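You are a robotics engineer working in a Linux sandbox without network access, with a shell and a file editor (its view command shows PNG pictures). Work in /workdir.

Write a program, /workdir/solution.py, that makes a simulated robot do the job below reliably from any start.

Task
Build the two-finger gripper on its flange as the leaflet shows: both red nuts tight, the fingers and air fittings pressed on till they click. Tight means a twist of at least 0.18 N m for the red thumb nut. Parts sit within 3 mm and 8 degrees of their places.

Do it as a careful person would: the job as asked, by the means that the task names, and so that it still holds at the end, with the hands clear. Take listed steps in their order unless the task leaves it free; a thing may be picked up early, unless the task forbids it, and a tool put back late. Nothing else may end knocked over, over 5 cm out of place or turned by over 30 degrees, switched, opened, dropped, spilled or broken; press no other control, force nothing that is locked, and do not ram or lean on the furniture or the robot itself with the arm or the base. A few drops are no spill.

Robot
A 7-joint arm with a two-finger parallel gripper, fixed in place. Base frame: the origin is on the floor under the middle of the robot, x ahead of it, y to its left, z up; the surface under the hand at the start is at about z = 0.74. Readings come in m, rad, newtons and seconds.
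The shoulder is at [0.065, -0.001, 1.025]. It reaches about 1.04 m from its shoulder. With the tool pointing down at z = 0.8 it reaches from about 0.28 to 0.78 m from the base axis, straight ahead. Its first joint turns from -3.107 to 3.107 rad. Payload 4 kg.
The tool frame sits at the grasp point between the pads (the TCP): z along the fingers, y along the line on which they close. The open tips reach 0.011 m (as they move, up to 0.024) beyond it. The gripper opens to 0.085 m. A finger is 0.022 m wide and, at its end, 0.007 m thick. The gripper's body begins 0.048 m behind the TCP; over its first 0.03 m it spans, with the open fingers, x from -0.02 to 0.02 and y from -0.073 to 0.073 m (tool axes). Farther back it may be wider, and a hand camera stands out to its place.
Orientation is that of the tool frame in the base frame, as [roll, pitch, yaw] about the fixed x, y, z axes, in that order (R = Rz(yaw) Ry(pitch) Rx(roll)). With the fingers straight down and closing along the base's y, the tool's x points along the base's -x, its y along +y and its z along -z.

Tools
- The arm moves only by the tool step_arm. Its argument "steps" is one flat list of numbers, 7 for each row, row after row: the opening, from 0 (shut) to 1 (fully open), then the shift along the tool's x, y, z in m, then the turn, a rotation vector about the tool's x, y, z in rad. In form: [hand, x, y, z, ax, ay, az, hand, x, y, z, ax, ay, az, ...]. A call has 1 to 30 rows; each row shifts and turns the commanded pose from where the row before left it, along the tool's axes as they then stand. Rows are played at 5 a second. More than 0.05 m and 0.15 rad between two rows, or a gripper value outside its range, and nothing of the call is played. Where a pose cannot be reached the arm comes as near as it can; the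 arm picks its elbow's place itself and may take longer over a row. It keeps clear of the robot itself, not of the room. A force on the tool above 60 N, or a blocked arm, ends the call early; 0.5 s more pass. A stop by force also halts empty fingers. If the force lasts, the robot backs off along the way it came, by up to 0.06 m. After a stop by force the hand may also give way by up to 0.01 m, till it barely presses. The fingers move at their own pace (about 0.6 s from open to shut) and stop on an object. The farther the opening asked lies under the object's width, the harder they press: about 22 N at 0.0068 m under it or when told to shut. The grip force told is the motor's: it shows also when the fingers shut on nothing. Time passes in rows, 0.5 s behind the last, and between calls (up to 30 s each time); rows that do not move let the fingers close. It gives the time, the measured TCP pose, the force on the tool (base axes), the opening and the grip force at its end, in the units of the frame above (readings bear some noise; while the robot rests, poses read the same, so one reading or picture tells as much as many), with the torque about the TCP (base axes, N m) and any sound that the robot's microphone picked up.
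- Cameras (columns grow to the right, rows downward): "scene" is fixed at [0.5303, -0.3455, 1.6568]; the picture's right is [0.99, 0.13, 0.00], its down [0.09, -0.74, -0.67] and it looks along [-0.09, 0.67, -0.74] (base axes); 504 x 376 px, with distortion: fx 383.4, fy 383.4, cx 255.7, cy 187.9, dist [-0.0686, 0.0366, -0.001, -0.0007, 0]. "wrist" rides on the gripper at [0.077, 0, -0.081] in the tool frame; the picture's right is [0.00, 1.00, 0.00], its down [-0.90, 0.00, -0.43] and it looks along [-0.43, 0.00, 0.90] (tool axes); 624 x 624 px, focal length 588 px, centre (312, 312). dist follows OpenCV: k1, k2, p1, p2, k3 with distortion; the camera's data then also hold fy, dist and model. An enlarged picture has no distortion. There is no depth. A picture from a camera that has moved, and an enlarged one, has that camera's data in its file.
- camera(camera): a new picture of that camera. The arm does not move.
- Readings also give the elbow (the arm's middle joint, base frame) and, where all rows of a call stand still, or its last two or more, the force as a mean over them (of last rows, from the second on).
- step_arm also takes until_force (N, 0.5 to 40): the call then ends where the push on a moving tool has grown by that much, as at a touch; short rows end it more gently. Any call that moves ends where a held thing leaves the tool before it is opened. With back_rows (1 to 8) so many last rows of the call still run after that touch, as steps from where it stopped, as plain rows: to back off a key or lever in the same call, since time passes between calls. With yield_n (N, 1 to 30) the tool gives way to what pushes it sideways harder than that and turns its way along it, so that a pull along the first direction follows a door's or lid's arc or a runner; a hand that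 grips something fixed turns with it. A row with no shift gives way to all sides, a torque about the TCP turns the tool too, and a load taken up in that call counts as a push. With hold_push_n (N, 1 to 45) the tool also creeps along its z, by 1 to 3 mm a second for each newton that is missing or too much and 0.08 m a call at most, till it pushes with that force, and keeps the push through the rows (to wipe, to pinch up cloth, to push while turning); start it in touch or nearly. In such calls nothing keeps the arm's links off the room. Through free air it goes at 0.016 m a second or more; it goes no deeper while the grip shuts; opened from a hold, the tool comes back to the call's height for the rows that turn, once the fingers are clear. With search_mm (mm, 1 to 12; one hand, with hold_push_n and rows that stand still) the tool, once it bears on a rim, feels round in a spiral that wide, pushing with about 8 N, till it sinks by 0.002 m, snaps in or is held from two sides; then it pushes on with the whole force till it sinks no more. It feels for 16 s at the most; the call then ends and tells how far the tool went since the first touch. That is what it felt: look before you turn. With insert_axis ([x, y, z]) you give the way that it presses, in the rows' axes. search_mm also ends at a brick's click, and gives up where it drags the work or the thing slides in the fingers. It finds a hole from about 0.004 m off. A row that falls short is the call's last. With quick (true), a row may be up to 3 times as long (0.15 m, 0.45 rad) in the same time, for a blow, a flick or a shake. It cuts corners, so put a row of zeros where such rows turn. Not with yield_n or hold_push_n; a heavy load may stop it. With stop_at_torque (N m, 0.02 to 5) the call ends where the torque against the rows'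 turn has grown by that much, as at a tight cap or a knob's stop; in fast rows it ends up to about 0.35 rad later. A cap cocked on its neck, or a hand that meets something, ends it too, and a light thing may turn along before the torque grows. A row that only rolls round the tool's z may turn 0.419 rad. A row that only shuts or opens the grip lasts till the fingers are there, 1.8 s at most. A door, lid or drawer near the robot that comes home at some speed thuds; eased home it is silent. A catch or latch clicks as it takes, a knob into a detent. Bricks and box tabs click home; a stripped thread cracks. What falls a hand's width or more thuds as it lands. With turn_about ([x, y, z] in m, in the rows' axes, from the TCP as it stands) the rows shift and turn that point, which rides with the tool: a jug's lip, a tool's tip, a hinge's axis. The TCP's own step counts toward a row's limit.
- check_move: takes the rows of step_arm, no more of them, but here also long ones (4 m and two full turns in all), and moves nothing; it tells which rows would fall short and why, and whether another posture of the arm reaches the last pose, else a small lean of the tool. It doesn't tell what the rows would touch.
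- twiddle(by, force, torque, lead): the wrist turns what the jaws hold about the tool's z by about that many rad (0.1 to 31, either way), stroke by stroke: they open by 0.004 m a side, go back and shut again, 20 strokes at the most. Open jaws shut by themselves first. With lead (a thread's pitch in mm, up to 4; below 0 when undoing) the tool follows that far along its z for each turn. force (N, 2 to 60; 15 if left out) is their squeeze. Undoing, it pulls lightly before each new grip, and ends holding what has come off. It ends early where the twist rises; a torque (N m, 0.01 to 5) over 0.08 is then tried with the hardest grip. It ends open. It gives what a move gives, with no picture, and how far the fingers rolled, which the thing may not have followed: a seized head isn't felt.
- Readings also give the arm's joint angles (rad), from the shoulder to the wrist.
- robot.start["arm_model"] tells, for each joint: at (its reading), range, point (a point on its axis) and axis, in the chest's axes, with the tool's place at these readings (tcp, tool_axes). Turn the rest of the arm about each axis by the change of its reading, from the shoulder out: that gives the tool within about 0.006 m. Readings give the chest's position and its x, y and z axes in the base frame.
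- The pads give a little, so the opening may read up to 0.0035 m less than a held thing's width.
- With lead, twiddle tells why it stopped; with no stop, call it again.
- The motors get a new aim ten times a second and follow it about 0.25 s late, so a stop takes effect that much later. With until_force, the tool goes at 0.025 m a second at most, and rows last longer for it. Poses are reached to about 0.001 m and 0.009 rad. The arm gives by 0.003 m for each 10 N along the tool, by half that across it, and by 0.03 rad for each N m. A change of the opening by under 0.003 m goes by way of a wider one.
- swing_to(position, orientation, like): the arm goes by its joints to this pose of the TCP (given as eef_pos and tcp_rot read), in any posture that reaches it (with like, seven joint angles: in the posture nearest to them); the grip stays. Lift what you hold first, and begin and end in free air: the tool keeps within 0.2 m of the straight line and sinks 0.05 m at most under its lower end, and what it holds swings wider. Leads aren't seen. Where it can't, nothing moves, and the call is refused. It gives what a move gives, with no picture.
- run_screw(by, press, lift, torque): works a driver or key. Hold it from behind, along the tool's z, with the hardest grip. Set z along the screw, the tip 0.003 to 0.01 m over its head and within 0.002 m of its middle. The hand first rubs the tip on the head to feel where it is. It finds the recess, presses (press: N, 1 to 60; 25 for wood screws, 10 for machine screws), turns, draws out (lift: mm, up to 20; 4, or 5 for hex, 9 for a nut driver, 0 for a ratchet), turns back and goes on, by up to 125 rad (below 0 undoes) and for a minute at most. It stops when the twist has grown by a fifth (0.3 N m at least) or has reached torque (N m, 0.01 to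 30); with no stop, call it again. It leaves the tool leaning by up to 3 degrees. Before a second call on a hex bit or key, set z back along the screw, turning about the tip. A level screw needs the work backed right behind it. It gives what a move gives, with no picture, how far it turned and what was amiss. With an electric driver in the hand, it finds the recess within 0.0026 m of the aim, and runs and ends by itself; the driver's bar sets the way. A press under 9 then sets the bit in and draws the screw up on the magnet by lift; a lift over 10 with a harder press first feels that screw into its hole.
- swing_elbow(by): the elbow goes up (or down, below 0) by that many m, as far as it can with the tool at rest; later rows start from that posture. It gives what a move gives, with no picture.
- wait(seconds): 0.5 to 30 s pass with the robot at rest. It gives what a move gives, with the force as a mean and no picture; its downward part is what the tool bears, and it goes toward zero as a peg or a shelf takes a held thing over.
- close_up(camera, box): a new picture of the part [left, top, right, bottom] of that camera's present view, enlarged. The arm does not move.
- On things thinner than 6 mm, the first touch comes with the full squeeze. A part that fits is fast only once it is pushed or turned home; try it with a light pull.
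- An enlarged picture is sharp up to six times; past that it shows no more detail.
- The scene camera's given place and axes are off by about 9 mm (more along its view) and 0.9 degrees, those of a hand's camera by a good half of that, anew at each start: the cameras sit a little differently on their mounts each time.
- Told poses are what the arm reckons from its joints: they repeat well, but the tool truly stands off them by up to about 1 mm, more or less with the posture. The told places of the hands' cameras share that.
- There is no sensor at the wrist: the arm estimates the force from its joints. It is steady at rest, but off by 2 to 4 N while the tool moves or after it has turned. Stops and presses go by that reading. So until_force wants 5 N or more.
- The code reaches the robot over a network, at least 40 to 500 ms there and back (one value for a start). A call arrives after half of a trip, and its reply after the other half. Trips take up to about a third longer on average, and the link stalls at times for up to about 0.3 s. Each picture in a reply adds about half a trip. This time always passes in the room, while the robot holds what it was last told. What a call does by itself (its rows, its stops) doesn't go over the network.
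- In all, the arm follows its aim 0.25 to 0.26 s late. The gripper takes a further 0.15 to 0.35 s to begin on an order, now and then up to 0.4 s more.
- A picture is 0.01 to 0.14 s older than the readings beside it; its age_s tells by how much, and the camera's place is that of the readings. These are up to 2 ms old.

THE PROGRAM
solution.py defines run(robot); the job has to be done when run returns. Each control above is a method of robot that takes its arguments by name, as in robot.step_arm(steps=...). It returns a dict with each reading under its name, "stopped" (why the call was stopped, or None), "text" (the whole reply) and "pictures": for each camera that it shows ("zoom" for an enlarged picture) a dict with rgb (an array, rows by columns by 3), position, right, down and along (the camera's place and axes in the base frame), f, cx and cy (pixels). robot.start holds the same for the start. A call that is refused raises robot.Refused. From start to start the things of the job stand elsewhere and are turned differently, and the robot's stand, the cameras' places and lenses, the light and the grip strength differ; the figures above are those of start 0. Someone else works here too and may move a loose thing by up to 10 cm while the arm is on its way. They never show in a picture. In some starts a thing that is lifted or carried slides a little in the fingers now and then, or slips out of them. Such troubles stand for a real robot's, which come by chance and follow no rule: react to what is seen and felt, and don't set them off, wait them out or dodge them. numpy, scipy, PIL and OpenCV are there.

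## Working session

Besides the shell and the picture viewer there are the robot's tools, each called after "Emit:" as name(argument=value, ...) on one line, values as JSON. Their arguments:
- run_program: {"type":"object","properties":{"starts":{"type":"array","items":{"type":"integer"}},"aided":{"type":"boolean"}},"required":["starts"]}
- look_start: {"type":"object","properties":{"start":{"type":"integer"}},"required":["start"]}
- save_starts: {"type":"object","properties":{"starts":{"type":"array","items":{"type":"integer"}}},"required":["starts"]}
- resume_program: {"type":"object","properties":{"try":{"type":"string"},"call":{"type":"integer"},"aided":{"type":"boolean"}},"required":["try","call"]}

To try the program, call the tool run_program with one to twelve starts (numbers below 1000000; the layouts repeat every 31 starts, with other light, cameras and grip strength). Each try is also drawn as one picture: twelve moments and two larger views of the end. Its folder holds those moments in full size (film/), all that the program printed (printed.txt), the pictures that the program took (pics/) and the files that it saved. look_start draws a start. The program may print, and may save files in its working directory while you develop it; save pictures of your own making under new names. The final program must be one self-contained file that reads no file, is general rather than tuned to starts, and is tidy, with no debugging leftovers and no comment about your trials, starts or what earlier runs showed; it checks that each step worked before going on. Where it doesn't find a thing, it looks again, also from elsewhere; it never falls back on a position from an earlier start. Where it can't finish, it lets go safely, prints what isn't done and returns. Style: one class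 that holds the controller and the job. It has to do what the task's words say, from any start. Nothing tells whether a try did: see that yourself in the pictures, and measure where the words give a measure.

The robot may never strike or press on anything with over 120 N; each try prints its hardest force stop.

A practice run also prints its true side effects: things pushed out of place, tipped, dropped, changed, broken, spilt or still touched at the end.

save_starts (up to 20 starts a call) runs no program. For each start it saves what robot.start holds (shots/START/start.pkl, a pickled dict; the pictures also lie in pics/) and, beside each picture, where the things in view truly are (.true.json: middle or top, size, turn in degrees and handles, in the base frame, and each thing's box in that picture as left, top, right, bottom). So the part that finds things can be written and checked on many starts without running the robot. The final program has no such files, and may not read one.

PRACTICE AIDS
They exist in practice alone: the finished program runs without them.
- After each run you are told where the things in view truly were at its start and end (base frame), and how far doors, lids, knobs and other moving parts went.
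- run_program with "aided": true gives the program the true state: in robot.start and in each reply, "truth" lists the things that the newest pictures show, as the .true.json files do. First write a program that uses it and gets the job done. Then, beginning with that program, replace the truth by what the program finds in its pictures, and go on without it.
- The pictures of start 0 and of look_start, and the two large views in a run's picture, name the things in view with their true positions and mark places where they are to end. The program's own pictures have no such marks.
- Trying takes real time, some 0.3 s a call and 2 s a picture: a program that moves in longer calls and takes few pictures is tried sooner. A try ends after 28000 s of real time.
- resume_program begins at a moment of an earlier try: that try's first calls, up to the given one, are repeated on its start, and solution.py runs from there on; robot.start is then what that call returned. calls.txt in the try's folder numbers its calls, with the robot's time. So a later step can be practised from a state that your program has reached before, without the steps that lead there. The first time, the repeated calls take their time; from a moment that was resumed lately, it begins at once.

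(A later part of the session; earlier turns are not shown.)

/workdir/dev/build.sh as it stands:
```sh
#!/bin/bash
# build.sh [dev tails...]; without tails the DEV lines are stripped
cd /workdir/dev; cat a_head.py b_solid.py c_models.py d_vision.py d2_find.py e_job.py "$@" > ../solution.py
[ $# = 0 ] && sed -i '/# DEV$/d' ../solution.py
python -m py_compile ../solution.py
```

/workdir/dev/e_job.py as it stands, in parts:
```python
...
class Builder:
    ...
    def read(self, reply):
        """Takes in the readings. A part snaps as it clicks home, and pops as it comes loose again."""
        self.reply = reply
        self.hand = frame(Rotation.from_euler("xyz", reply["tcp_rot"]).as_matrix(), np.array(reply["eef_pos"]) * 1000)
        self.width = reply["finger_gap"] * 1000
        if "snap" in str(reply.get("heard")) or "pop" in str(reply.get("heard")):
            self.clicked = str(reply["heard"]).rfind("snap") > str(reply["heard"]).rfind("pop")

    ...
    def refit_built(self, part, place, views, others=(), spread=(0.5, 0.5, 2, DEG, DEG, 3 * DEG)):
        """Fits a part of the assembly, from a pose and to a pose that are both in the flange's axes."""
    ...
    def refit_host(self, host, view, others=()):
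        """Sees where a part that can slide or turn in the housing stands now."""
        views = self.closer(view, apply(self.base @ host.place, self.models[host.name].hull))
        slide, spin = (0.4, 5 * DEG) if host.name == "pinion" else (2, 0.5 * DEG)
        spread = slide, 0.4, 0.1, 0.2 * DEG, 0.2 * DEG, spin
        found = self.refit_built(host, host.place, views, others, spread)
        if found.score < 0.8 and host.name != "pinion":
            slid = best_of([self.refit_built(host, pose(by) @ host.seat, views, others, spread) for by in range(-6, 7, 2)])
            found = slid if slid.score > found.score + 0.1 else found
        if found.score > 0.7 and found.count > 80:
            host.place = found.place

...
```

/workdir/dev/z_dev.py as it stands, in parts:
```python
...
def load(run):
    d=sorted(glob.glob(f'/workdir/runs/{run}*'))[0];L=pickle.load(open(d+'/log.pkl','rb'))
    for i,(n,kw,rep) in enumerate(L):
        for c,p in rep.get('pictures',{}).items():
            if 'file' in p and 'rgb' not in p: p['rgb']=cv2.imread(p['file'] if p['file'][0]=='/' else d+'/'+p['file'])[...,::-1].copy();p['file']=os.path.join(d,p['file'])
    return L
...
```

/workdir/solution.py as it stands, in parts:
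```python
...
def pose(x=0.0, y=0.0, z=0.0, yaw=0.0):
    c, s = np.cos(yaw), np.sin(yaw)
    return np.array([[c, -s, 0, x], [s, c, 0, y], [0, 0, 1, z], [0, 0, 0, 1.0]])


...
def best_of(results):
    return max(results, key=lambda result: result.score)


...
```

```bash
cd /workdir/dev; python - <<'E'
s=open('e_job.py').read()
old="""            slid = best_of([self.refit_built(host, pose(by) @ host.seat, views, others, spread) for by in range(-6, 7, 2)])
"""
new="""            slid = best_of([self.refit_built(host, pose(by) @ host.seat, views, others, spread)
                            for by in range(-6, 7, 2)])
"""
assert old in s
open('e_job.py','w').write(s.replace(old,new))
E
cat z_dev.py; ./build.sh; awk 'length>120' ../solution.py; python -m pyflakes ../solution.py 2>&1 | head; ./build.sh z_dev.py
```

```text
import pickle, time
TRUE = {'parts block':('block',(0,0),0),'gripper housing':('housing',(0,-13.5),0),'brass pinion':('pinion',(0,0),0),'gripper cover':('cover',(0,0),0),'toothed rack':('rack',(0,-2),0),'dowel pin':('dowel',(0,0),0),'finger tip':('tip',(0,0),0),'jaw sensor':('sensor',(0,0),0),'snap-on finger':('finger',(0,9.5),0),'red thumb nut':('nut',(0,0),0),'air fitting':('fitting',(0,0),30)}
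def true_part(t):
    n,c,a=TRUE[t['name']]
    return Record(name=n,place=pose(t['centre'][0]*1000,t['centre'][1]*1000,740,t['yaw']*DEG)@pose(-c[0],-c[1],0,a*DEG))
import glob,os
def load(run):
    d=sorted(glob.glob(f'/workdir/runs/{run}*'))[0];L=pickle.load(open(d+'/log.pkl','rb'))
    for i,(n,kw,rep) in enumerate(L):
        for c,p in rep.get('pictures',{}).items():
            if 'file' in p and 'rgb' not in p: p['rgb']=cv2.imread(p['file'] if p['file'][0]=='/' else d+'/'+p['file'])[...,::-1].copy();p['file']=os.path.join(d,p['file'])
    return L
class Tap:
    def __init__(s,robot,resume=None):
        s.r=robot;s.Refused=robot.Refused if robot else KeyError;s.n=0
        s.old=load(resume[0])[:resume[1]+1] if resume else []
        s.start=s.old[0][2] if resume else robot.start
        s.log=[('start',{},s.start)]
    def __getattr__(s,name):
        def call(**kw):
            if s.n+1<len(s.old):
                if name=='step_arm' and s.old[s.n+1][0]!=name: return [r for _,_,r in s.old[:s.n+1] if 'eef_pos' in r][-1]
                while name!='step_arm' and s.old[s.n+1][0]=='step_arm' and s.n+2<len(s.old): s.n+=1;s.log.append(s.old[s.n])
            s.n+=1
            if s.n<len(s.old):
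                assert s.old[s.n][0]==name,(s.n,name,s.old[s.n][0])
                rep=s.old[s.n][2]
                if isinstance(rep.get('refused'),str): s.log.append(s.old[s.n]);raise s.Refused(rep['refused'])
            else:
                try: rep=getattr(s.r,name)(**kw)
                except s.Refused as e:
                    s.log.append((name,kw,{'refused':str(e)}));raise
                for c,p in rep.get('pictures',{}).items():
                    p['file']=f'p{s.n:03d}.png';cv2.imwrite(p['file'],np.ascontiguousarray(np.asarray(p['rgb'])[...,::-1]))
            s.log.append((name,kw,{k:({c:{a:b for a,b in p.items() if a!='rgb'} for c,p in v.items()} if k=='pictures' else v) for k,v in rep.items()}))
            return rep
        return call
def draw(view,items,gamma=0.7):
    im=(255*(view.rgb/255)**gamma).astype('u1').copy()
    for i,(m,T) in enumerate(items):
        p,_=seen_edges(m,T,view,[],most=600)
        for u in project(view,apply(T,p)):
            if 0<=u[0]<im.shape[1]-1 and 0<=u[1]<im.shape[0]-1: cv2.circle(im,(int(u[0]*16),int(u[1]*16)),12,(255,0,255),-1,cv2.LINE_AA,4)
    return im

import traceback
def say(*a):
    with open('dev.txt','a') as f: print(*a,file=f)
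class Dev(Builder):
    def note(s,label,result,model,views,prior,axes=np.eye(3)):
        d=(apply(result.place,model.middle)-apply(prior,model.middle))@axes
        say(f'#{s.robot.n} {label}: score {result.score:.2f} n {getattr(result,"count",0)} d',np.round(d,2),np.round(turn_between(prior,result.place)@axes/DEG,1))
        if label!='base' and 'guess' not in label or result.score<0.6: cv2.imwrite(f'o{s.robot.n:03d}_{label.split("[")[0].replace(" ","_")}.jpg',draw(views[-1],[(model,result.place)])[...,::-1])
    def read(s,reply):
        super().read(reply)
        if reply.get('heard') or (reply.get('stopped') and 'as was asked' not in reply['stopped']):
            say(f'#{s.robot.n}   t {reply["t"]} heard {reply.get("heard")} stop {reply.get("stopped")} gap {s.width:.1f} at',np.round(s.hand[:3,3]),'F',reply['ft_force'])
    def planned(s,part,plan):
        if not plan: return say(f'#{s.robot.n} PLAN {part.name} none',np.round(part.place[:3,3]))
        h=part.place@inverse(plan.hold.place);e=(s.base@plan.seat if plan.seat is not None else plan.place)@inverse(plan.hold.place)
        say(f'#{s.robot.n} PLAN {part.name} t {s.reply["t"]} at',np.round(part.place[:3,3]),f'up {part.place[2,2]:.2f} cost {plan.hold.cost:.1f}/{plan.cost:.1f} gap {plan.hold.gap} pt {plan.hold.point} lean {np.arccos(min(1,-h[2,2]))/DEG:.0f}/{np.arccos(min(1,-e[2,2]))/DEG:.0f} roll {attitude(h)[1]/DEG:.0f}/{attitude(e)[1]/DEG:.0f}','PARK' if plan.seat is None else '')
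    def pushed(s,part,push):
        say(f'#{s.robot.n} PUSH {part.name}',np.round(part.place[:3,3]),push and (round(push.cost,1),np.round(push.hand[:3,3]),'way',np.round(push.shift@s.base[:3,:3],2),round(attitude(push.hand)[1]/DEG),'lean',round(np.arccos(min(1,-push.hand[2,2]))/DEG)))
    def inserted(s,step,target,aside,height):
        say(f'#{s.robot.n} INSERT {step.name} aside {aside} height {height:.2f} clicked {s.clicked} shift',np.round(target[:2,3]-step.seat[:2,3],2),'off',np.round((inverse(s.base@target)@s.hand@s.held.place)[:2,3],2),'F',s.reply['ft_force'])
        if not isinstance(aside,str) and height>PARTS[step.name].drop+2 and not (step.name=='nut' and height<7.7): print(f'miss {step.name} {height:.1f}',end='; ')
    def seen(s,name,r): s.scores=getattr(s,'scores',[])+[round(float(r.score),2)]
    def survey(s,round_=0):
        s.scores=[];t=time.process_time();super().survey(round_)
        if not os.path.exists('table.pkl'): pickle.dump(s.table,open('table.pkl','wb'))
        say(f'#{s.robot.n} SURVEY',round_,f'cpu {time.process_time()-t:.0f}',' '.join(f'{p.name}({p.place[0,3]:.0f},{p.place[1,3]:.0f}'+(f' up{p.place[2,2]:.1f}' if p.place[2,2]<0.99 else '')+(f' PROPPED z{p.place[2,3]:.0f}' if p.propped else '')+f'){sc}' for p,sc in zip(s.loose,s.scores+[''])))
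    def find_propped(s,step,faint,views,round_):
        pickle.dump((s.robot.n,{k:v for k,v in vars(s).items() if k not in ('robot','models','rests','table','free')}),open(f'prop{s.robot.n}.pkl','wb'))
        say(f'#{s.robot.n} FIND PROPPED faint',np.round(faint));super().find_propped(step,faint,views,round_)
    def calibrate(s,view):
        ok=super().calibrate(view);say('CAL',ok,np.round(s.camera[:3,3],2));return ok
    def pick(s,part,hold):
        super().pick(part,hold);say(f'#{s.robot.n} picked gap {s.width:.1f} force {s.reply["finger_force"]}')
    def recover(s):
        pickle.dump(s.robot.log,open('log.pkl','wb'));say(f'#{s.robot.n} RECOVER');super().recover()
    def do(s,number):
        st={k:v for k,v in vars(s).items() if k not in ('robot','models','rests','table')}
        pickle.dump((s.robot.n,st),open(f'state{len(s.built):02d}.pkl','wb'))
        try: super().do(number)
        except RuntimeError:
            if not SKIP: raise
            say('GIVE UP',number);print('GIVE UP',number);raise
    def tighten(s,seat):
        if STUD and not s.__dict__.get('studded'):
            s.studded=True;s.read(s.robot.twiddle(by=STUD,force=15,torque=0.25,lead=1.0));s.aim,s.gap=s.hand,s.width;s.held=None
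            say(f'#{s.robot.n} FORCED STUD');raise RuntimeError('forced stud')
        super().tighten(seat)
    def insert(s,step,seat):
        k=len(s.built);rng=s.__dict__.setdefault('rng',np.random.default_rng(int(s.base[0,3]*1000)));done=s.__dict__.setdefault('dropped',set())
        if k not in done and DROPS:
            done.add(k);mode=DROPS(k,rng)
            if mode=='table':
                s.move(raised(s.aim,50));s.move(s.aim@turn([rng.uniform(-15,15)*DEG,rng.uniform(10,50)*DEG*(1 if (s.aim@turn([0,.3,0]))[2,0]>(s.aim@turn([0,-.3,0]))[2,0] else -1),0]))
            if mode=='carry':
                goal=s.hand_for(seat,max(step.entry+12,60-seat[2,3],(110-seat[2,3])*(k>9)));s.move(raised(s.aim,max(45,goal[2,3]-s.aim[2,3])));s.spare_elbow(goal)
                path=path_between(s.aim,raised(goal,s.aim[2,3]-goal[2,3]),30);cut=int(rng.integers(1,len(path)+1));rows=[]
                for i,(a,c) in enumerate(zip([s.aim]+path,path)):
                    d=inverse(a)@c;rows+=[(s.width+12)/85*(i>=cut-1),*d[:3,3]/1000,*turn_between(np.eye(4),d)]
                s.gap=s.width+12;s.held=None;s.read(s.robot.step_arm(steps=[float(v) for v in rows[:210]]));s.aim=s.hand
            if mode=='assembly':
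                s.travel(s.hand_for(pose(rng.uniform(-40,40),rng.uniform(-40,30))@seat,max(step.entry+12,45-seat[2,3],(95-seat[2,3])*(k>9))))
            if mode:
                say(f'#{s.robot.n} FORCED DROP',step.name,mode,np.round(s.hand[:3,3]));s.held=None;s.grip(s.width+12);s.robot.wait(seconds=2);raise RuntimeError('forced drop '+mode)
        return super().insert(step,seat)
RESUME=None;DROPS=None;SKIP=False;STUD=0
def run(robot):
    np.set_printoptions(suppress=True,linewidth=200,legacy='1.25')
    robot=Tap(robot)
    if RESUME: robot.start=pickle.load(open('/workdir/shots/0/start.pkl','rb'))
    b=Dev(robot)
    try:
        if RESUME:
            d=glob.glob(f'/workdir/runs/{RESUME[0]}*')[0]
            n,st=pickle.load(open(f'{d}/state{RESUME[1]:02d}.pkl','rb'));vars(b).update(st);b.table=pickle.load(open(f'{d}/table.pkl','rb'));robot.n=n
            for k in range(RESUME[1],RESUME[2]): b.do(k)
        else: b.run()
    except Exception: traceback.print_exc()
    finally:
        pickle.dump(robot.log,open('log.pkl','wb'));print('END t',b.reply['t'],'calls',robot.n,'built',len(b.built))
python3.13: No module named pyflakes
```

```bash
cd /workdir/dev; cat a_head.py b_solid.py c_models.py
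```

```text
"""Builds the two-finger gripper on its flange, in the order of the leaflet.

Every thing is a small solid model whose edges are fitted to pictures of the
wrist camera. Lengths are in mm, angles in rad, poses are 4 x 4 matrices.
"""
from contextlib import suppress
from itertools import product, takewhile
from types import SimpleNamespace as Record

import cv2
import numpy as np
from scipy import ndimage
from scipy.spatial import ConvexHull
from scipy.spatial.transform import Rotation

DEG = np.pi / 180
UP = np.array([0.0, 0.0, 1.0])
TABLE = 740.0


# ------------------------------------------------------------------ poses

def pose(x=0.0, y=0.0, z=0.0, yaw=0.0):
    c, s = np.cos(yaw), np.sin(yaw)
    return np.array([[c, -s, 0, x], [s, c, 0, y], [0, 0, 1, z], [0, 0, 0, 1.0]])


def frame(axes, origin=(0, 0, 0)):
    out = np.eye(4)
    out[:3, :3], out[:3, 3] = axes, origin
    return out


def turn(vector):
    return frame(Rotation.from_rotvec(vector).as_matrix())


def turn_between(a, b):
    """The rotation vector that takes pose a to pose b, in the axes both are given in."""
    return Rotation.from_matrix(b[:3, :3] @ a[:3, :3].T).as_rotvec()


def angle_between(a, b):
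    return np.linalg.norm(turn_between(a, b))


def inverse(a):
    return frame(a[:3, :3].T, -a[:3, :3].T @ a[:3, 3])


def apply(a, points):
    return np.asarray(points, float) @ a[:3, :3].T + a[:3, 3]


def yaw_of(a):
    return np.arctan2(a[1, 0], a[0, 0])


def wrap(angle, period=2 * np.pi):
    return (angle + period / 2) % period - period / 2


def unit(v):
    return v / np.maximum(np.linalg.norm(v, axis=-1, keepdims=True), 1e-9)


def raised(place, by):
    return pose(z=by) @ place


def blend(a, b, share):
    return frame(turn(share * turn_between(a, b))[:3, :3] @ a[:3, :3], a[:3, 3] + share * (b[:3, 3] - a[:3, 3]))


def turned_about(place, point, vector):
    return pose(*point) @ turn(vector) @ pose(*-np.asarray(point)) @ place


def azimuth(point):
    return np.arctan2(point[1], point[0])


# ----------------------------------------------------------- solid models

def disc(diameter, x=0.0, y=0.0, sides=32):
    a = np.arange(sides) * 2 * np.pi / sides
    radius = diameter / 2 * (1 + 3.3 / sides ** 2 if sides > 6 else 1)
    return np.c_[x + radius * np.cos(a), y + radius * np.sin(a)]


def plate(x0, x1, y0, y1, radius=0.0):
    corners = [(x1 - radius, y1 - radius), (x0 + radius, y1 - radius),
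               (x0 + radius, y0 + radius), (x1 - radius, y0 + radius)]
    if not radius:
        return np.array(corners, float)
    arc = np.linspace(0, np.pi / 2, 6)
    return np.vstack([np.c_[x + radius * np.cos(arc + i * np.pi / 2), y + radius * np.sin(arc + i * np.pi / 2)]
                      for i, (x, y) in enumerate(corners)])


def inset(outline, by):
    side = unit(np.roll(outline, -1, 0) - outline)[:, ::-1] * [-1, 1]
    before = np.roll(side, 1, 0)
    return outline + by * (side + before) / (1 + (side * before).sum(1, keepdims=True))


def prism(outline, z0, z1, colour=None, foot=0.0, head=0.0, at=np.eye(4)):
    """Convex pieces over an outline, chamfered by foot and head. Without a colour it is a cavity."""
    levels = [(foot, z0)] * bool(foot) + [(0, z0 + foot), (0, z1 - head)] + [(head, z1)] * bool(head)
    rings = [apply(at, np.c_[inset(outline, by), np.full(len(outline), z)]) for by, z in levels]
    return [(low, high, colour) for low, high in zip(rings, rings[1:])]


def solid(pieces, spacing=0.7):
    """Prepares pieces (later ones override earlier ones) for ray casting, and samples their edges."""
    planes, first, edges = [], [], []
    for low, high, _ in pieces:
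        low_next, high_next = np.roll(low, -1, 0), np.roll(high, -1, 0)
        sides = unit(np.cross(low_next - low, high - low))
        axis = unit(np.cross(low[1] - low[0], low[2] - low[1]))
        first.append(sum(map(len, planes)))
        normals = np.vstack([sides, axis, -axis])
        planes.append(np.c_[normals, (normals * np.vstack([low, high[0], low[0]])).sum(1)])
        edges += [np.stack([low, low_next, sides, sides], 1), np.stack([high, high_next, sides, sides], 1),
                  np.stack([low, high, sides, np.roll(sides, 1, 0)], 1)]
        edges[-3][:, 3], edges[-2][:, 3] = -axis, axis
    edges = np.vstack(edges)
    corners = np.vstack([np.vstack(p[:2]) for p in pieces if p[2]])
    model = Record(planes=np.vstack(planes).astype("f4"), first=np.array(first),
                   colours=np.array([p[2] or "" for p in pieces] + [""]),
                   hull=corners[ConvexHull(corners).vertices], middle=(corners.min(0) + corners.max(0)) / 2)
    model.radius = np.linalg.norm(model.hull - model.middle, axis=1).max()
    length = np.linalg.norm(edges[:, 1] - edges[:, 0], axis=1)
    count = np.ceil(length / spacing).astype(int)
    which = np.repeat(np.arange(len(edges)), count)
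    share = np.concatenate([(np.arange(n) + 0.5) / n for n in count])
    start, end, face_a, face_b = edges[which].transpose(1, 0, 2)
    points, along = start + share[:, None] * (end - start), unit(end - start)
    smooth = (face_a * face_b).sum(1) > 0.9

    # An edge is real unless the material all round it is flat and of one colour.
    a = (np.arange(12) + 0.5) * np.pi / 6
    across = np.cross(along, face_a)
    circle = points[:, None] + 0.08 * (np.cos(a)[:, None] * face_a[:, None] + np.sin(a)[:, None] * across[:, None])
    around = np.vstack([colour_at(model, part) for part in np.array_split(circle, len(circle) // 500 + 1)])
    filled = (around != "").sum(1)
    changes = (around != np.roll(around, 1, 1)).sum(1)
    real = (filled > 0) & (filled < 12) & ((filled != 6) | (changes > 2) | smooth)
    keep = np.random.default_rng(0).permutation(np.flatnonzero(real & ~smooth))
    model.sharp = Record(points=points[keep], along=along[keep])
    keep = np.random.default_rng(0).permutation(np.flatnonzero(real & smooth))
    model.round = Record(points=points[keep], along=along[keep], face_a=face_a[keep], face_b=face_b[keep])
    (x0, y0, _), (x1, y1, _) = corners.min(0), corners.max(0)
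    rays = unit(np.mgrid[x0:x1:6 * spacing, y0:y1:6 * spacing, -2000:-1999].reshape(3, -1).T)
    tops = 2000 * UP + rays * np.minimum(cast(model, pose(), 2000 * UP, rays)[0], 1e4)[:, None]
    scatter = np.random.default_rng(0).uniform(corners.min(0), corners.max(0), (5000, 3))
    model.inner = scatter[colour_at(model, scatter) != ""]
    model.dots = np.vstack([model.sharp.points[::4], model.round.points[::12], tops[tops[:, 2] > -100]])
    return model


def last_piece(inside):
    """The index of the last true entry along the last axis, or -1."""
    return (inside * np.arange(1, inside.shape[-1] + 1, dtype="i1")).max(-1) - 1


def colour_at(model, points):
    height = points.astype("f4") @ model.planes[:, :3].T - model.planes[:, 3]
    return model.colours[last_piece(np.maximum.reduceat(height, model.first, axis=-1) < 0)]


def cast(model, place, eye, rays):
    """Distance and colour of the first material that unit rays from eye meet."""
    eye, rays = apply(inverse(place), eye), rays @ place[:3, :3]
    distance, colour = np.full(len(rays), np.inf), np.full(len(rays), "", model.colours.dtype)
    near = np.flatnonzero(np.linalg.norm(np.cross(rays, model.middle - eye), axis=1) < model.radius)
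    if len(near):
        slope = rays[near].astype("f4") @ model.planes[:, :3].T + np.float32(1e-9)
        reach = (model.planes[:, 3] - model.planes[:, :3] @ eye.astype("f4")) / slope
        enter = np.maximum.reduceat(np.where(slope < 0, reach, 0), model.first, axis=1)
        leave = np.minimum.reduceat(np.where(slope > 0, reach, 1e6), model.first, axis=1)
        material = model.colours != ""
        trial = np.where(material[:-1], enter, leave) + 0.01
        piece = last_piece((enter[:, None] < trial[..., None]) & (trial[..., None] < leave[:, None]))
        trial[~material[piece]] = np.inf
        rows, best = np.arange(len(near)), trial.argmin(1)
        distance[near] = trial[rows, best]
        colour[near] = np.where(np.isfinite(distance[near]), model.colours[piece[rows, best]], "")
    return distance, colour




# ------------------------------------------------------ the things and the hand

HALF_TURN = pose(yaw=np.pi)
DOWN = frame(np.diag([-1.0, 1.0, -1.0]))
SHOULDER = np.array([60.0, 0.0, 1025.0])
UPPER_ARM, FOREARM = 421.0, 314.0


def twice(pieces):
    """The pieces and their copies half a turn round."""
    return pieces + [(apply(HALF_TURN, low), apply(HALF_TURN, high), colour) for low, high, colour in pieces]


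def shapes():
    """The pieces of each thing. It stands on z = 0, but the flange has its top face there."""
    flange = prism(plate(-99.65, 99.65, -65.8, 45.6), -16, -1, "grey")
    flange += twice(prism(disc(6, 68), -1, 18.3, "black") + prism(disc(6, 68), 18.3, 34, "steel", head=1))
    for x, y in (-90, -56), (90, -56), (-90, 36), (90, 36):
        flange += prism(disc(9, x, y), -1, 0.3, "black")
    block = prism(plate(-100, 100, -22, 22), 0, 13.3, "brass")
    for x, bore in zip(range(-80, 81, 40), (12.7, 8.6, 8.6, 10.7, 10.7)):
        block += prism(disc(bore, x), 3, 13.3)
    housing = (prism(plate(-80, 80, -29, 29, 6), 0, 17.6, "steel")
               + prism(plate(-48, 48, -56, -20, 5), 0, 17.6, "steel")
               + twice(prism(disc(10.45, 42), 5.6, 17.6) + prism(disc(6.65, 68), 0, 17.6)
                       + prism(plate(-34.5, 46.5, 9.85, 23.45), 5.9, 17.6))
               + prism(disc(8.55, 34, -43), 6, 17.6) + prism(disc(8.55, -34, -43), 6, 17.6)
               + prism(disc(12.7, 0, -43), 5.6, 17.6) + prism(disc(29.3), 5.9, 17.6)
               + prism(disc(7), 3, 16.9, "steel", head=1.3))
    tooth = np.array([(9, -1.38), (11.17, -1.56), (13.55, -0.53), (13.55, 0.53), (11.17, 1.56), (9, 1.38)])
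    pinion = prism(disc(18.9), 0, 11.24, "brass")
    for k in range(12):
        pinion += prism(tooth, 0, 11.24, "brass", at=pose(yaw=k * 30 * DEG))
    tooth = np.array([(-0.71, -8.2), (0.71, -8.2), (2.5, -4.22), (-2.5, -4.22)])
    rack = (prism(plate(-30, 30, -4.22, 4.22), 0, 11.2, "steel")
            + prism(plate(11, 29, -4, 4), 11.2, 20.5, "steel", head=0.8)
            + prism(plate(14, 26, -3, 3), 20.5, 29.5, "steel", head=1.2))
    for k in range(8):
        rack += prism(tooth, 0, 11.2, "steel", at=pose(0.29 + (k - 3.5) * 2 * np.pi))
    return {
        "flange": flange,
        "block": block,
        "housing": housing,
        "pinion": pinion + prism(disc(7.9), 0, 11.24),
        "rack": rack,
        "dowel": prism(disc(10), 0, 19.55, "black", foot=1.2, head=1.2),
        "cover": prism(plate(-80, 80, -29, 29, 6), 0, 7.5, "blue") + twice(
            prism(disc(10.67, 42), 0, 7.5) + prism(disc(6.75, 68), 0, 7.5) + prism(plate(6, 46, 14.1, 23.5), 0, 7.5)),
        "nut": prism(disc(11.9), 0, 4.8, "red") + prism(disc(25.6), 4.8, 14.8, "red") + prism(disc(6.7), 0, 14.8),
        "finger": prism(plate(-9.94, 9.94, -8.2, 26.8, 2), 0, 10, "black") + prism(plate(-6.4, 6.4, 15.4, 22.2), 0, 10)
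        + prism(plate(-7.92, 7.92, -7.92, 7.92, 0.8), 10, 37.3, "black")
        + prism(plate(-5, 5, -5, 5), 37.3, 49, "black", head=1.2),
        "tip": prism(plate(-10, 10, -10, 10, 2), 0, 17.9, "orange") + prism(plate(-5.4, 5.4, -5.4, 5.4), 0, 12),
        "fitting": prism(disc(7.9), 0, 7.9, "brass", foot=0.8) + prism(disc(16.06, sides=6), 7.9, 17, "brass")
        + prism(disc(12.5), 17, 25.2, "brass") + prism(disc(13.1), 25.2, 28.9, "blue") + prism(disc(4.4), 25.2, 28.9),
        "sensor": prism(disc(12), 0, 22, "steel", foot=1.5) + prism(disc(13.25), 22, 34, "green", head=1.5),
    }


def tip_reach(gap):
    """How far the fingertips stand out beyond the TCP at an opening."""
    return np.sqrt(57.5 ** 2 - (gap / 2 - 5.5) ** 2) - 33


def pads(gap):
    tip, upright = tip_reach(gap), turn([np.pi / 2, 0, 0])
    outline = np.vstack([plate(-11, 11, tip - 30, tip, 5)[:12], [(-11, tip - 37.5), (11, tip - 37.5)]])
    return twice(prism(outline, gap / 2, gap / 2 + 1.55, "black", at=upright)
                 + prism(outline, gap / 2 + 1.55, gap / 2 + 6.6, "grey", at=upright))


def links(gap):
    tip = tip_reach(gap)
    return twice(prism(plate(-7, 7, gap / 2 + 6.5, gap / 2 + 14), tip - 38, tip - 6, "black")
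                 + prism(plate(-19.5, 19.5, gap / 2 + 1, gap / 2 + 35), tip - 80, tip - 40, "black"))


def hand_boxes(gap):
    """Boxes (low and high corner, in the tool's axes) round the fingers, the palm, the wrist and the camera."""
    tip, side = tip_reach(gap), gap / 2
    finger = np.array([(-11, side, tip - 38, 11, side + 6.6, tip), (-7, side, tip - 10, 7, side + 10.3, tip - 5.7),
                       (-7, side, tip - 40, 7, side + 14, tip - 10), (-20, side, tip - 80, 20, side + 35, tip - 40)])
    return np.vstack([finger, finger[:, [0, 4, 2, 3, 1, 5]] * [1, -1, 1, 1, -1, 1], (-20, -70, -78, 20, 70, -48),
                      (-46, -65, -350, 46, 65, -78), (40, -32, -140, 105, 32, -62)])


def clearance(hand, boxes, points):
    """The least distance (up to 15) of the points from the boxes of the hand; below zero where they meet."""
    local, least = apply(inverse(hand), points), 15.0
    local = local[((local > boxes[:, :3].min(0) - 15) & (local < boxes[:, 3:].max(0) + 15)).all(1)]
    for box in boxes:
        outside = np.maximum(box[:3] - local, local - box[3:]).max(1)
        least = min(least, outside.min(initial=least))
    return least


def lowest(hand, gap):
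    """The heights of the lowest point of the pads and of the rest of the hand."""
    heights = hand[2, 3] + (hand_boxes(gap).reshape(-1, 2, 3) * hand[2, :3]).min(1).sum(1)
    return heights[[0, 4]].min(), heights[-3:].min()


def attitude(hand):
    """The hand's lean from straight down (a rotation vector) and its roll from 'camera outward'."""
    lean = unit(np.cross(-UP, hand[:3, 2])) * np.arccos(np.clip(-hand[2, 2], -1, 1))
    return lean, wrap(yaw_of(turn(-lean) @ hand @ DOWN) + np.pi - azimuth(hand[:3, 3]) - 20 * DEG) + 20 * DEG


def hand_at(position, lean=(0, 0, 0), roll=0.0):
    return pose(*position) @ turn(lean) @ pose(yaw=roll - np.pi + azimuth(position)) @ DOWN


def leaning_out(position, angle):
    return hand_at(position, angle * np.cross(unit(np.r_[position[:2], 0]), UP))


def wrist_of(hand):
    """Where the wrist is, as seen from the shoulder."""
    return apply(hand, (0, 0, -310)) - SHOULDER


def strain(hand):
    """Zero where the arm takes the pose with ease; it grows past the limits of its reach and its joints.

    The wrist always stays bent downwards, since it could flip over on its way through straight.
    """
    wrist = wrist_of(hand)
    stretch, level, roll = np.linalg.norm(wrist), np.hypot(*wrist[:2]), attitude(hand)[1] / DEG
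    crook = np.arccos(np.clip((stretch ** 2 + FOREARM ** 2 - UPPER_ARM ** 2) / (2 * FOREARM * stretch), -1, 1))
    slope = np.arctan2(level, wrist[2]) + crook
    bent = inverse(pose(yaw=azimuth(wrist)) @ turn((0, slope, 0))) @ hand
    twist = wrap(np.arctan2(bent[2, 1], bent[2, 0]) - roll * DEG) / DEG + roll
    return max(0, stretch - 726, 260 - level, azimuth(wrist) / DEG - 105,
               max(roll, twist) - 175, -135 - min(roll, twist),
               np.arccos(bent[2, 2]) / DEG - 105, 8 - np.arcsin(bent[0, 2]) / DEG)


def path_between(start, goal, stride):
    """Poses on the straight line to the goal, a row apart, rolling the way that the wrist allows."""
    (lean0, roll0), (lean1, roll1) = attitude(start), attitude(goal)
    if angle_between(start, goal) < 0.5:
        roll1 = roll0 + wrap(roll1 - roll0)
    shift = goal[:3, 3] - start[:3, 3]
    count = max(1, int(np.ceil(np.linalg.norm(shift) / stride - 1e-6)), int(abs(roll1 - roll0) / 0.15))
    while True:
        path = [hand_at(start[:3, 3] + t * shift, lean0 + t * (lean1 - lean0), roll0 + t * (roll1 - roll0))
                for t in np.linspace(0, 1, count + 1)]
        if all(angle_between(a, b) < 0.14 for a, b in zip(path, path[1:])):
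            return path[1:]
        count += 1
```

Emit:
run_program(starts=[318,35,376,409])

```text
start 318: the program ran to its end; ended at 1196 s after 536 calls; force stops 0; side effects: none; picture: runs/043_start318/film.png
truly, at the start (base frame, m): gripper housing middle [0.249, 0.627, 0.749], turned -123.0 degrees; brass pinion middle [0.459, 0.127, 0.746], turned -169.0 degrees; gripper cover middle [0.735, 0.272, 0.744], turned 37.0 degrees; toothed rack middle [0.505, 0.438, 0.755], turned 178.0 degrees; dowel pin middle [0.244, 0.345, 0.75], turned -139.0 degrees; finger tip middle [0.641, 0.401, 0.749], turned 96.0 degrees; toothed rack middle [0.456, 0.529, 0.755], turned 22.0 degrees; dowel pin middle [0.27, 0.376, 0.75], turned 125.0 degrees; finger tip middle [0.288, 0.324, 0.749], turned -68.0 degrees; jaw sensor middle [0.334, 0.511, 0.757], turned -32.0 degrees; snap-on finger middle [0.43, 0.236, 0.764], turned 176.0 degrees; red thumb nut middle [0.567, 0.224, 0.747], turned -178.0 degrees; air fitting middle [0.186, 0.375, 0.754], turned -128.0 degrees; snap-on finger middle [0.586, 0.476, 0.764], turned 61.0 degrees; red thumb nut middle [0.611, 0.063, 0.747], turned -52.0 degrees; air fitting middle [0.338, 0.273, 0.754], turned 5.0 degrees
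truly, at the end (base frame, m): gripper housing middle [0.392, 0.391, 0.765], turned -45.0 degrees; gripper cover middle [0.401, 0.401, 0.778], turned -45.0 degrees; toothed rack middle [0.386, 0.393, 0.777], turned 135.0 degrees; dowel pin middle [0.431, 0.371, 0.772], turned -147.0 degrees; finger tip middle [0.384, 0.418, 0.83], turned 135.0 degrees; toothed rack middle [0.416, 0.408, 0.777], turned -45.0 degrees; dowel pin middle [0.372, 0.43, 0.772], turned 111.0 degrees; finger tip middle [0.419, 0.383, 0.83], turned -46.0 degrees; jaw sensor middle [0.371, 0.37, 0.779], turned -54.0 degrees; snap-on finger middle [0.425, 0.389, 0.807], turned -45.0 degrees; red thumb nut middle [0.449, 0.353, 0.789], turned 168.0 degrees; air fitting middle [0.347, 0.394, 0.781], turned -165.0 degrees; snap-on finger middle [0.377, 0.412, 0.807], turned 135.0 degrees; red thumb nut middle [0.353, 0.449, 0.789], turned -21.0 degrees; air fitting middle [0.395, 0.346, 0.781], turned 15.0 degrees; parts block middle [0.15, 0.482, 0.747], turned -45.0 degrees
Step 10, finger: it slipped out of the fingers
Step 11, finger: stopped in row 13: the held thing left the tool; the commanded pose is now the measured one
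END t 1196.1 calls 536 built 16

start 35: the program ran to its end; ended at 1367 s after 489 calls; force stops 0; side effects: none; picture: runs/043_start35/film.png
truly, at the start (base frame, m): gripper housing middle [0.647, 0.273, 0.749], turned 5.0 degrees; brass pinion middle [0.487, -0.253, 0.746], turned -117.0 degrees; gripper cover middle [0.609, -0.196, 0.744], turned -170.0 degrees; toothed rack middle [0.497, -0.085, 0.755], turned -151.0 degrees; dowel pin middle [0.452, 0.222, 0.75], turned -179.0 degrees; finger tip middle [0.656, -0.372, 0.749], turned -14.0 degrees; toothed rack middle [0.584, 0.401, 0.755], turned -123.0 degrees; dowel pin middle [0.523, 0.15, 0.75], turned 134.0 degrees; finger tip middle [0.663, -0.3, 0.749], turned -120.0 degrees; jaw sensor middle [0.437, -0.074, 0.757], turned 12.0 degrees; snap-on finger middle [0.578, -0.099, 0.764], turned 22.0 degrees; red thumb nut middle [0.495, -0.022, 0.747], turned 108.0 degrees; air fitting middle [0.475, 0.117, 0.754], turned 41.0 degrees; snap-on finger middle [0.675, -0.088, 0.764], turned 85.0 degrees; red thumb nut middle [0.493, 0.065, 0.747], turned 167.0 degrees; air fitting middle [0.773, 0.355, 0.754], turned -93.0 degrees
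truly, at the end (base frame, m): gripper housing middle [0.604, 0.05, 0.765], turned -90.0 degrees; gripper cover middle [0.617, 0.05, 0.778], turned -90.0 degrees; toothed rack middle [0.601, 0.055, 0.777], turned 90.0 degrees; dowel pin middle [0.617, 0.092, 0.772], turned 34.0 degrees; finger tip middle [0.618, 0.076, 0.83], turned 0.0 degrees; toothed rack middle [0.634, 0.044, 0.777], turned -90.0 degrees; dowel pin middle [0.617, 0.008, 0.772], turned 124.0 degrees; finger tip middle [0.617, 0.024, 0.83], turned -89.0 degrees; jaw sensor middle [0.574, 0.05, 0.779], turned 23.0 degrees; snap-on finger middle [0.627, 0.024, 0.807], turned -90.0 degrees; red thumb nut middle [0.617, -0.018, 0.789], turned 64.0 degrees; air fitting middle [0.574, 0.016, 0.781], turned 30.0 degrees; snap-on finger middle [0.608, 0.075, 0.807], turned 90.0 degrees; red thumb nut middle [0.617, 0.118, 0.789], turned 148.0 degrees; air fitting middle [0.574, 0.084, 0.781], turned -91.0 degrees; parts block middle [0.497, 0.285, 0.747], turned -90.0 degrees
Step 6, dowel: stopped in row 8: the held thing left the tool; the commanded pose is now the measured one
END t 1366.4 calls 489 built 16

start 376: the program ran to its end; ended at 994 s after 426 calls; force stops 0; side effects: none; picture: runs/043_start376/film.png
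truly, at the start (base frame, m): gripper housing middle [0.647, 0.273, 0.749], turned 5.0 degrees; brass pinion middle [0.487, -0.253, 0.746], turned -117.0 degrees; gripper cover middle [0.609, -0.196, 0.744], turned -170.0 degrees; toothed rack middle [0.497, -0.085, 0.755], turned -151.0 degrees; dowel pin middle [0.452, 0.222, 0.75], turned -179.0 degrees; finger tip middle [0.656, -0.372, 0.749], turned -14.0 degrees; toothed rack middle [0.584, 0.401, 0.755], turned -123.0 degrees; dowel pin middle [0.523, 0.15, 0.75], turned 134.0 degrees; finger tip middle [0.663, -0.3, 0.749], turned -120.0 degrees; jaw sensor middle [0.437, -0.074, 0.757], turned 12.0 degrees; snap-on finger middle [0.578, -0.099, 0.764], turned 22.0 degrees; red thumb nut middle [0.495, -0.022, 0.747], turned 108.0 degrees; air fitting middle [0.475, 0.117, 0.754], turned 41.0 degrees; snap-on finger middle [0.675, -0.088, 0.764], turned 85.0 degrees; red thumb nut middle [0.493, 0.065, 0.747], turned 167.0 degrees; air fitting middle [0.773, 0.355, 0.754], turned -93.0 degrees
truly, at the end (base frame, m): gripper housing middle [0.603, 0.05, 0.765], turned -90.0 degrees; gripper cover middle [0.617, 0.05, 0.778], turned -90.0 degrees; toothed rack middle [0.601, 0.056, 0.777], turned 90.0 degrees; dowel pin middle [0.617, 0.092, 0.772], turned -179.0 degrees; finger tip middle [0.618, 0.076, 0.83], turned 0.0 degrees; toothed rack middle [0.633, 0.044, 0.777], turned -90.0 degrees; dowel pin middle [0.617, 0.008, 0.772], turned 109.0 degrees; finger tip middle [0.617, 0.024, 0.83], turned -89.0 degrees; jaw sensor middle [0.574, 0.05, 0.779], turned 18.0 degrees; snap-on finger middle [0.626, 0.024, 0.807], turned -90.0 degrees; red thumb nut middle [0.617, -0.018, 0.789], turned 72.0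 degrees; air fitting middle [0.574, 0.016, 0.781], turned 30.0 degrees; snap-on finger middle [0.608, 0.076, 0.807], turned 90.0 degrees; red thumb nut middle [0.617, 0.118, 0.789], turned 132.0 degrees; air fitting middle [0.574, 0.084, 0.781], turned -90.0 degrees; parts block middle [0.497, 0.285, 0.747], turned -90.0 degrees
END t 993.9 calls 426 built 16

start 409: the program ran to its end; ended at 962 s after 417 calls; force stops 0; side effects: none; picture: runs/043_start409/film.png
truly, at the start (base frame, m): gripper housing middle [0.257, 0.582, 0.749], turned -156.0 degrees; brass pinion middle [0.362, 0.184, 0.746], turned 121.0 degrees; gripper cover middle [0.603, 0.178, 0.744], turned 117.0 degrees; toothed rack middle [0.18, 0.644, 0.755], turned 36.0 degrees; dowel pin middle [0.356, 0.546, 0.75], turned -82.0 degrees; finger tip middle [0.473, 0.352, 0.749], turned 176.0 degrees; toothed rack middle [0.073, 0.39, 0.755], turned -11.0 degrees; dowel pin middle [0.083, 0.587, 0.75], turned -107.0 degrees; finger tip middle [0.534, 0.298, 0.749], turned 140.0 degrees; jaw sensor middle [0.43, 0.224, 0.757], turned -9.0 degrees; snap-on finger middle [0.316, 0.263, 0.764], turned 56.0 degrees; red thumb nut middle [0.492, 0.258, 0.747], turned -5.0 degrees; air fitting middle [0.006, 0.474, 0.754], turned 113.0 degrees; snap-on finger middle [0.446, 0.168, 0.764], turned 140.0 degrees; red thumb nut middle [0.217, 0.298, 0.747], turned -16.0 degrees; air fitting middle [0.224, 0.416, 0.754], turned 123.0 degrees
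truly, at the end (base frame, m): gripper housing middle [0.356, 0.356, 0.765], turned -45.0 degrees; gripper cover middle [0.366, 0.366, 0.778], turned 135.0 degrees; toothed rack middle [0.383, 0.373, 0.777], turned -45.0 degrees; dowel pin middle [0.336, 0.396, 0.772], turned -86.0 degrees; finger tip middle [0.348, 0.385, 0.83], turned 135.0 degrees; toothed rack middle [0.35, 0.359, 0.777], turned 135.0 degrees; finger tip middle [0.385, 0.347, 0.83], turned 135.0 degrees; jaw sensor middle [0.335, 0.336, 0.779], turned 11.0 degrees; snap-on finger middle [0.391, 0.354, 0.807], turned -45.0 degrees; red thumb nut middle [0.317, 0.414, 0.789], turned -21.0 degrees; air fitting middle [0.36, 0.311, 0.781], turned 75.0 degrees; snap-on finger middle [0.341, 0.378, 0.807], turned 135.0 degrees; red thumb nut middle [0.414, 0.317, 0.789], turned -65.0 degrees; air fitting middle [0.311, 0.359, 0.781], turned 135.0 degrees; parts block middle [0.115, 0.447, 0.747], turned -45.0 degrees; gripper leaflet middle [0.511, 0.628, 0.873], turned -47.0 degrees
END t 961.8 calls 417 built 16
```

```bash
cd /workdir/runs; for d in 043_*; do echo == $d; python - "$d" <<'E'
import pickle,sys
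L=pickle.load(open(sys.argv[1]+'/log.pkl','rb'))
for i,(n,kw,rep) in enumerate(L):
    if n=='twiddle': print(i,kw['by'],round(kw['torque'],2),'|',rep.get('stopped'),'|',rep.get('heard'),'| gap',rep['finger_gap'],'|',[l for l in rep['text'].split('\n') if 'roll' in l][:1])
E
done
```

```text
== 043_start318
200 31 0.2 | None | None | gap 0.0395 | ['fingers rolled: 16.057']
202 31 0.2 | None | None | gap 0.0385 | ['fingers rolled: 15.708']
204 31 0.2 | the twist at the wrist rose to the torque asked for | None | gap 0.0385 | ['fingers rolled: 6.301']
206 2 0.32 | None | None | gap 0.038 | ['fingers rolled: 2.007']
227 31 0.2 | None | None | gap 0.0395 | ['fingers rolled: 15.882']
229 31 0.2 | None | None | gap 0.0385 | ['fingers rolled: 15.533']
231 31 0.2 | the twist at the wrist rose to the torque asked for | None | gap 0.0385 | ['fingers rolled: 5.986']
233 2 0.32 | None | None | gap 0.0393 | ['fingers rolled: 2.007']
== 043_start35
263 31 0.2 | None | None | gap 0.0384 | ['fingers rolled: 16.057']
265 31 0.2 | None | None | gap 0.0384 | ['fingers rolled: 12.392']
267 31 0.2 | the twist at the wrist rose to the torque asked for | None | gap 0.0384 | ['fingers rolled: 9.093']
269 2 0.32 | None | None | gap 0.0388 | ['fingers rolled: 2.007']
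290 31 0.2 | None | None | gap 0.0384 | ['fingers rolled: 15.882']
292 31 0.2 | None | None | gap 0.0384 | ['fingers rolled: 12.566']
294 31 0.2 | it turns too hard, or the strokes slip, at about 0.18 N m | None | gap 0.0384 | ['fingers rolled: 8.727']
296 31 0.2 | the twist at the wrist rose to the torque asked for | None | gap 0.0384 | ['fingers rolled: 0.035']
298 2 0.32 | None | None | gap 0.038 | ['fingers rolled: 2.007']
== 043_start376
201 31 0.2 | None | None | gap 0.0384 | ['fingers rolled: 16.057']
203 31 0.2 | None | None | gap 0.0381 | ['fingers rolled: 15.533']
205 31 0.2 | the twist at the wrist rose to the torque asked for | None | gap 0.0384 | ['fingers rolled: 5.777']
207 2 0.32 | the twist at the wrist rose to the torque asked for | None | gap 0.0384 | ['fingers rolled: 0.297']
228 31 0.2 | None | None | gap 0.0393 | ['fingers rolled: 15.882']
230 31 0.2 | None | None | gap 0.0381 | ['fingers rolled: 12.566']
232 31 0.2 | the twist at the wrist rose to the torque asked for | None | gap 0.0384 | ['fingers rolled: 9.652']
234 2 0.32 | the twist at the wrist rose to the torque asked for | None | gap 0.0384 | ['fingers rolled: 0.035']
== 043_start409
206 31 0.2 | None | None | gap 0.0381 | ['fingers rolled: 16.232']
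208 31 0.2 | None | None | gap 0.0381 | ['fingers rolled: 15.708']
210 31 0.2 | the twist at the wrist rose to the torque asked for | None | gap 0.0381 | ['fingers rolled: 5.62']
212 2 0.32 | the twist at the wrist rose to the torque asked for | None | gap 0.0381 | ['fingers rolled: 0.017']
233 31 0.2 | None | None | gap 0.0388 | ['fingers rolled: 16.232']
235 31 0.2 | None | None | gap 0.0384 | ['fingers rolled: 15.708']
237 31 0.2 | the twist at the wrist rose to the torque asked for | None | gap 0.0391 | ['fingers rolled: 5.62']
239 2 0.32 | the twist at the wrist rose to the torque asked for | None | gap 0.0381 | ['fingers rolled: 0.401']
```

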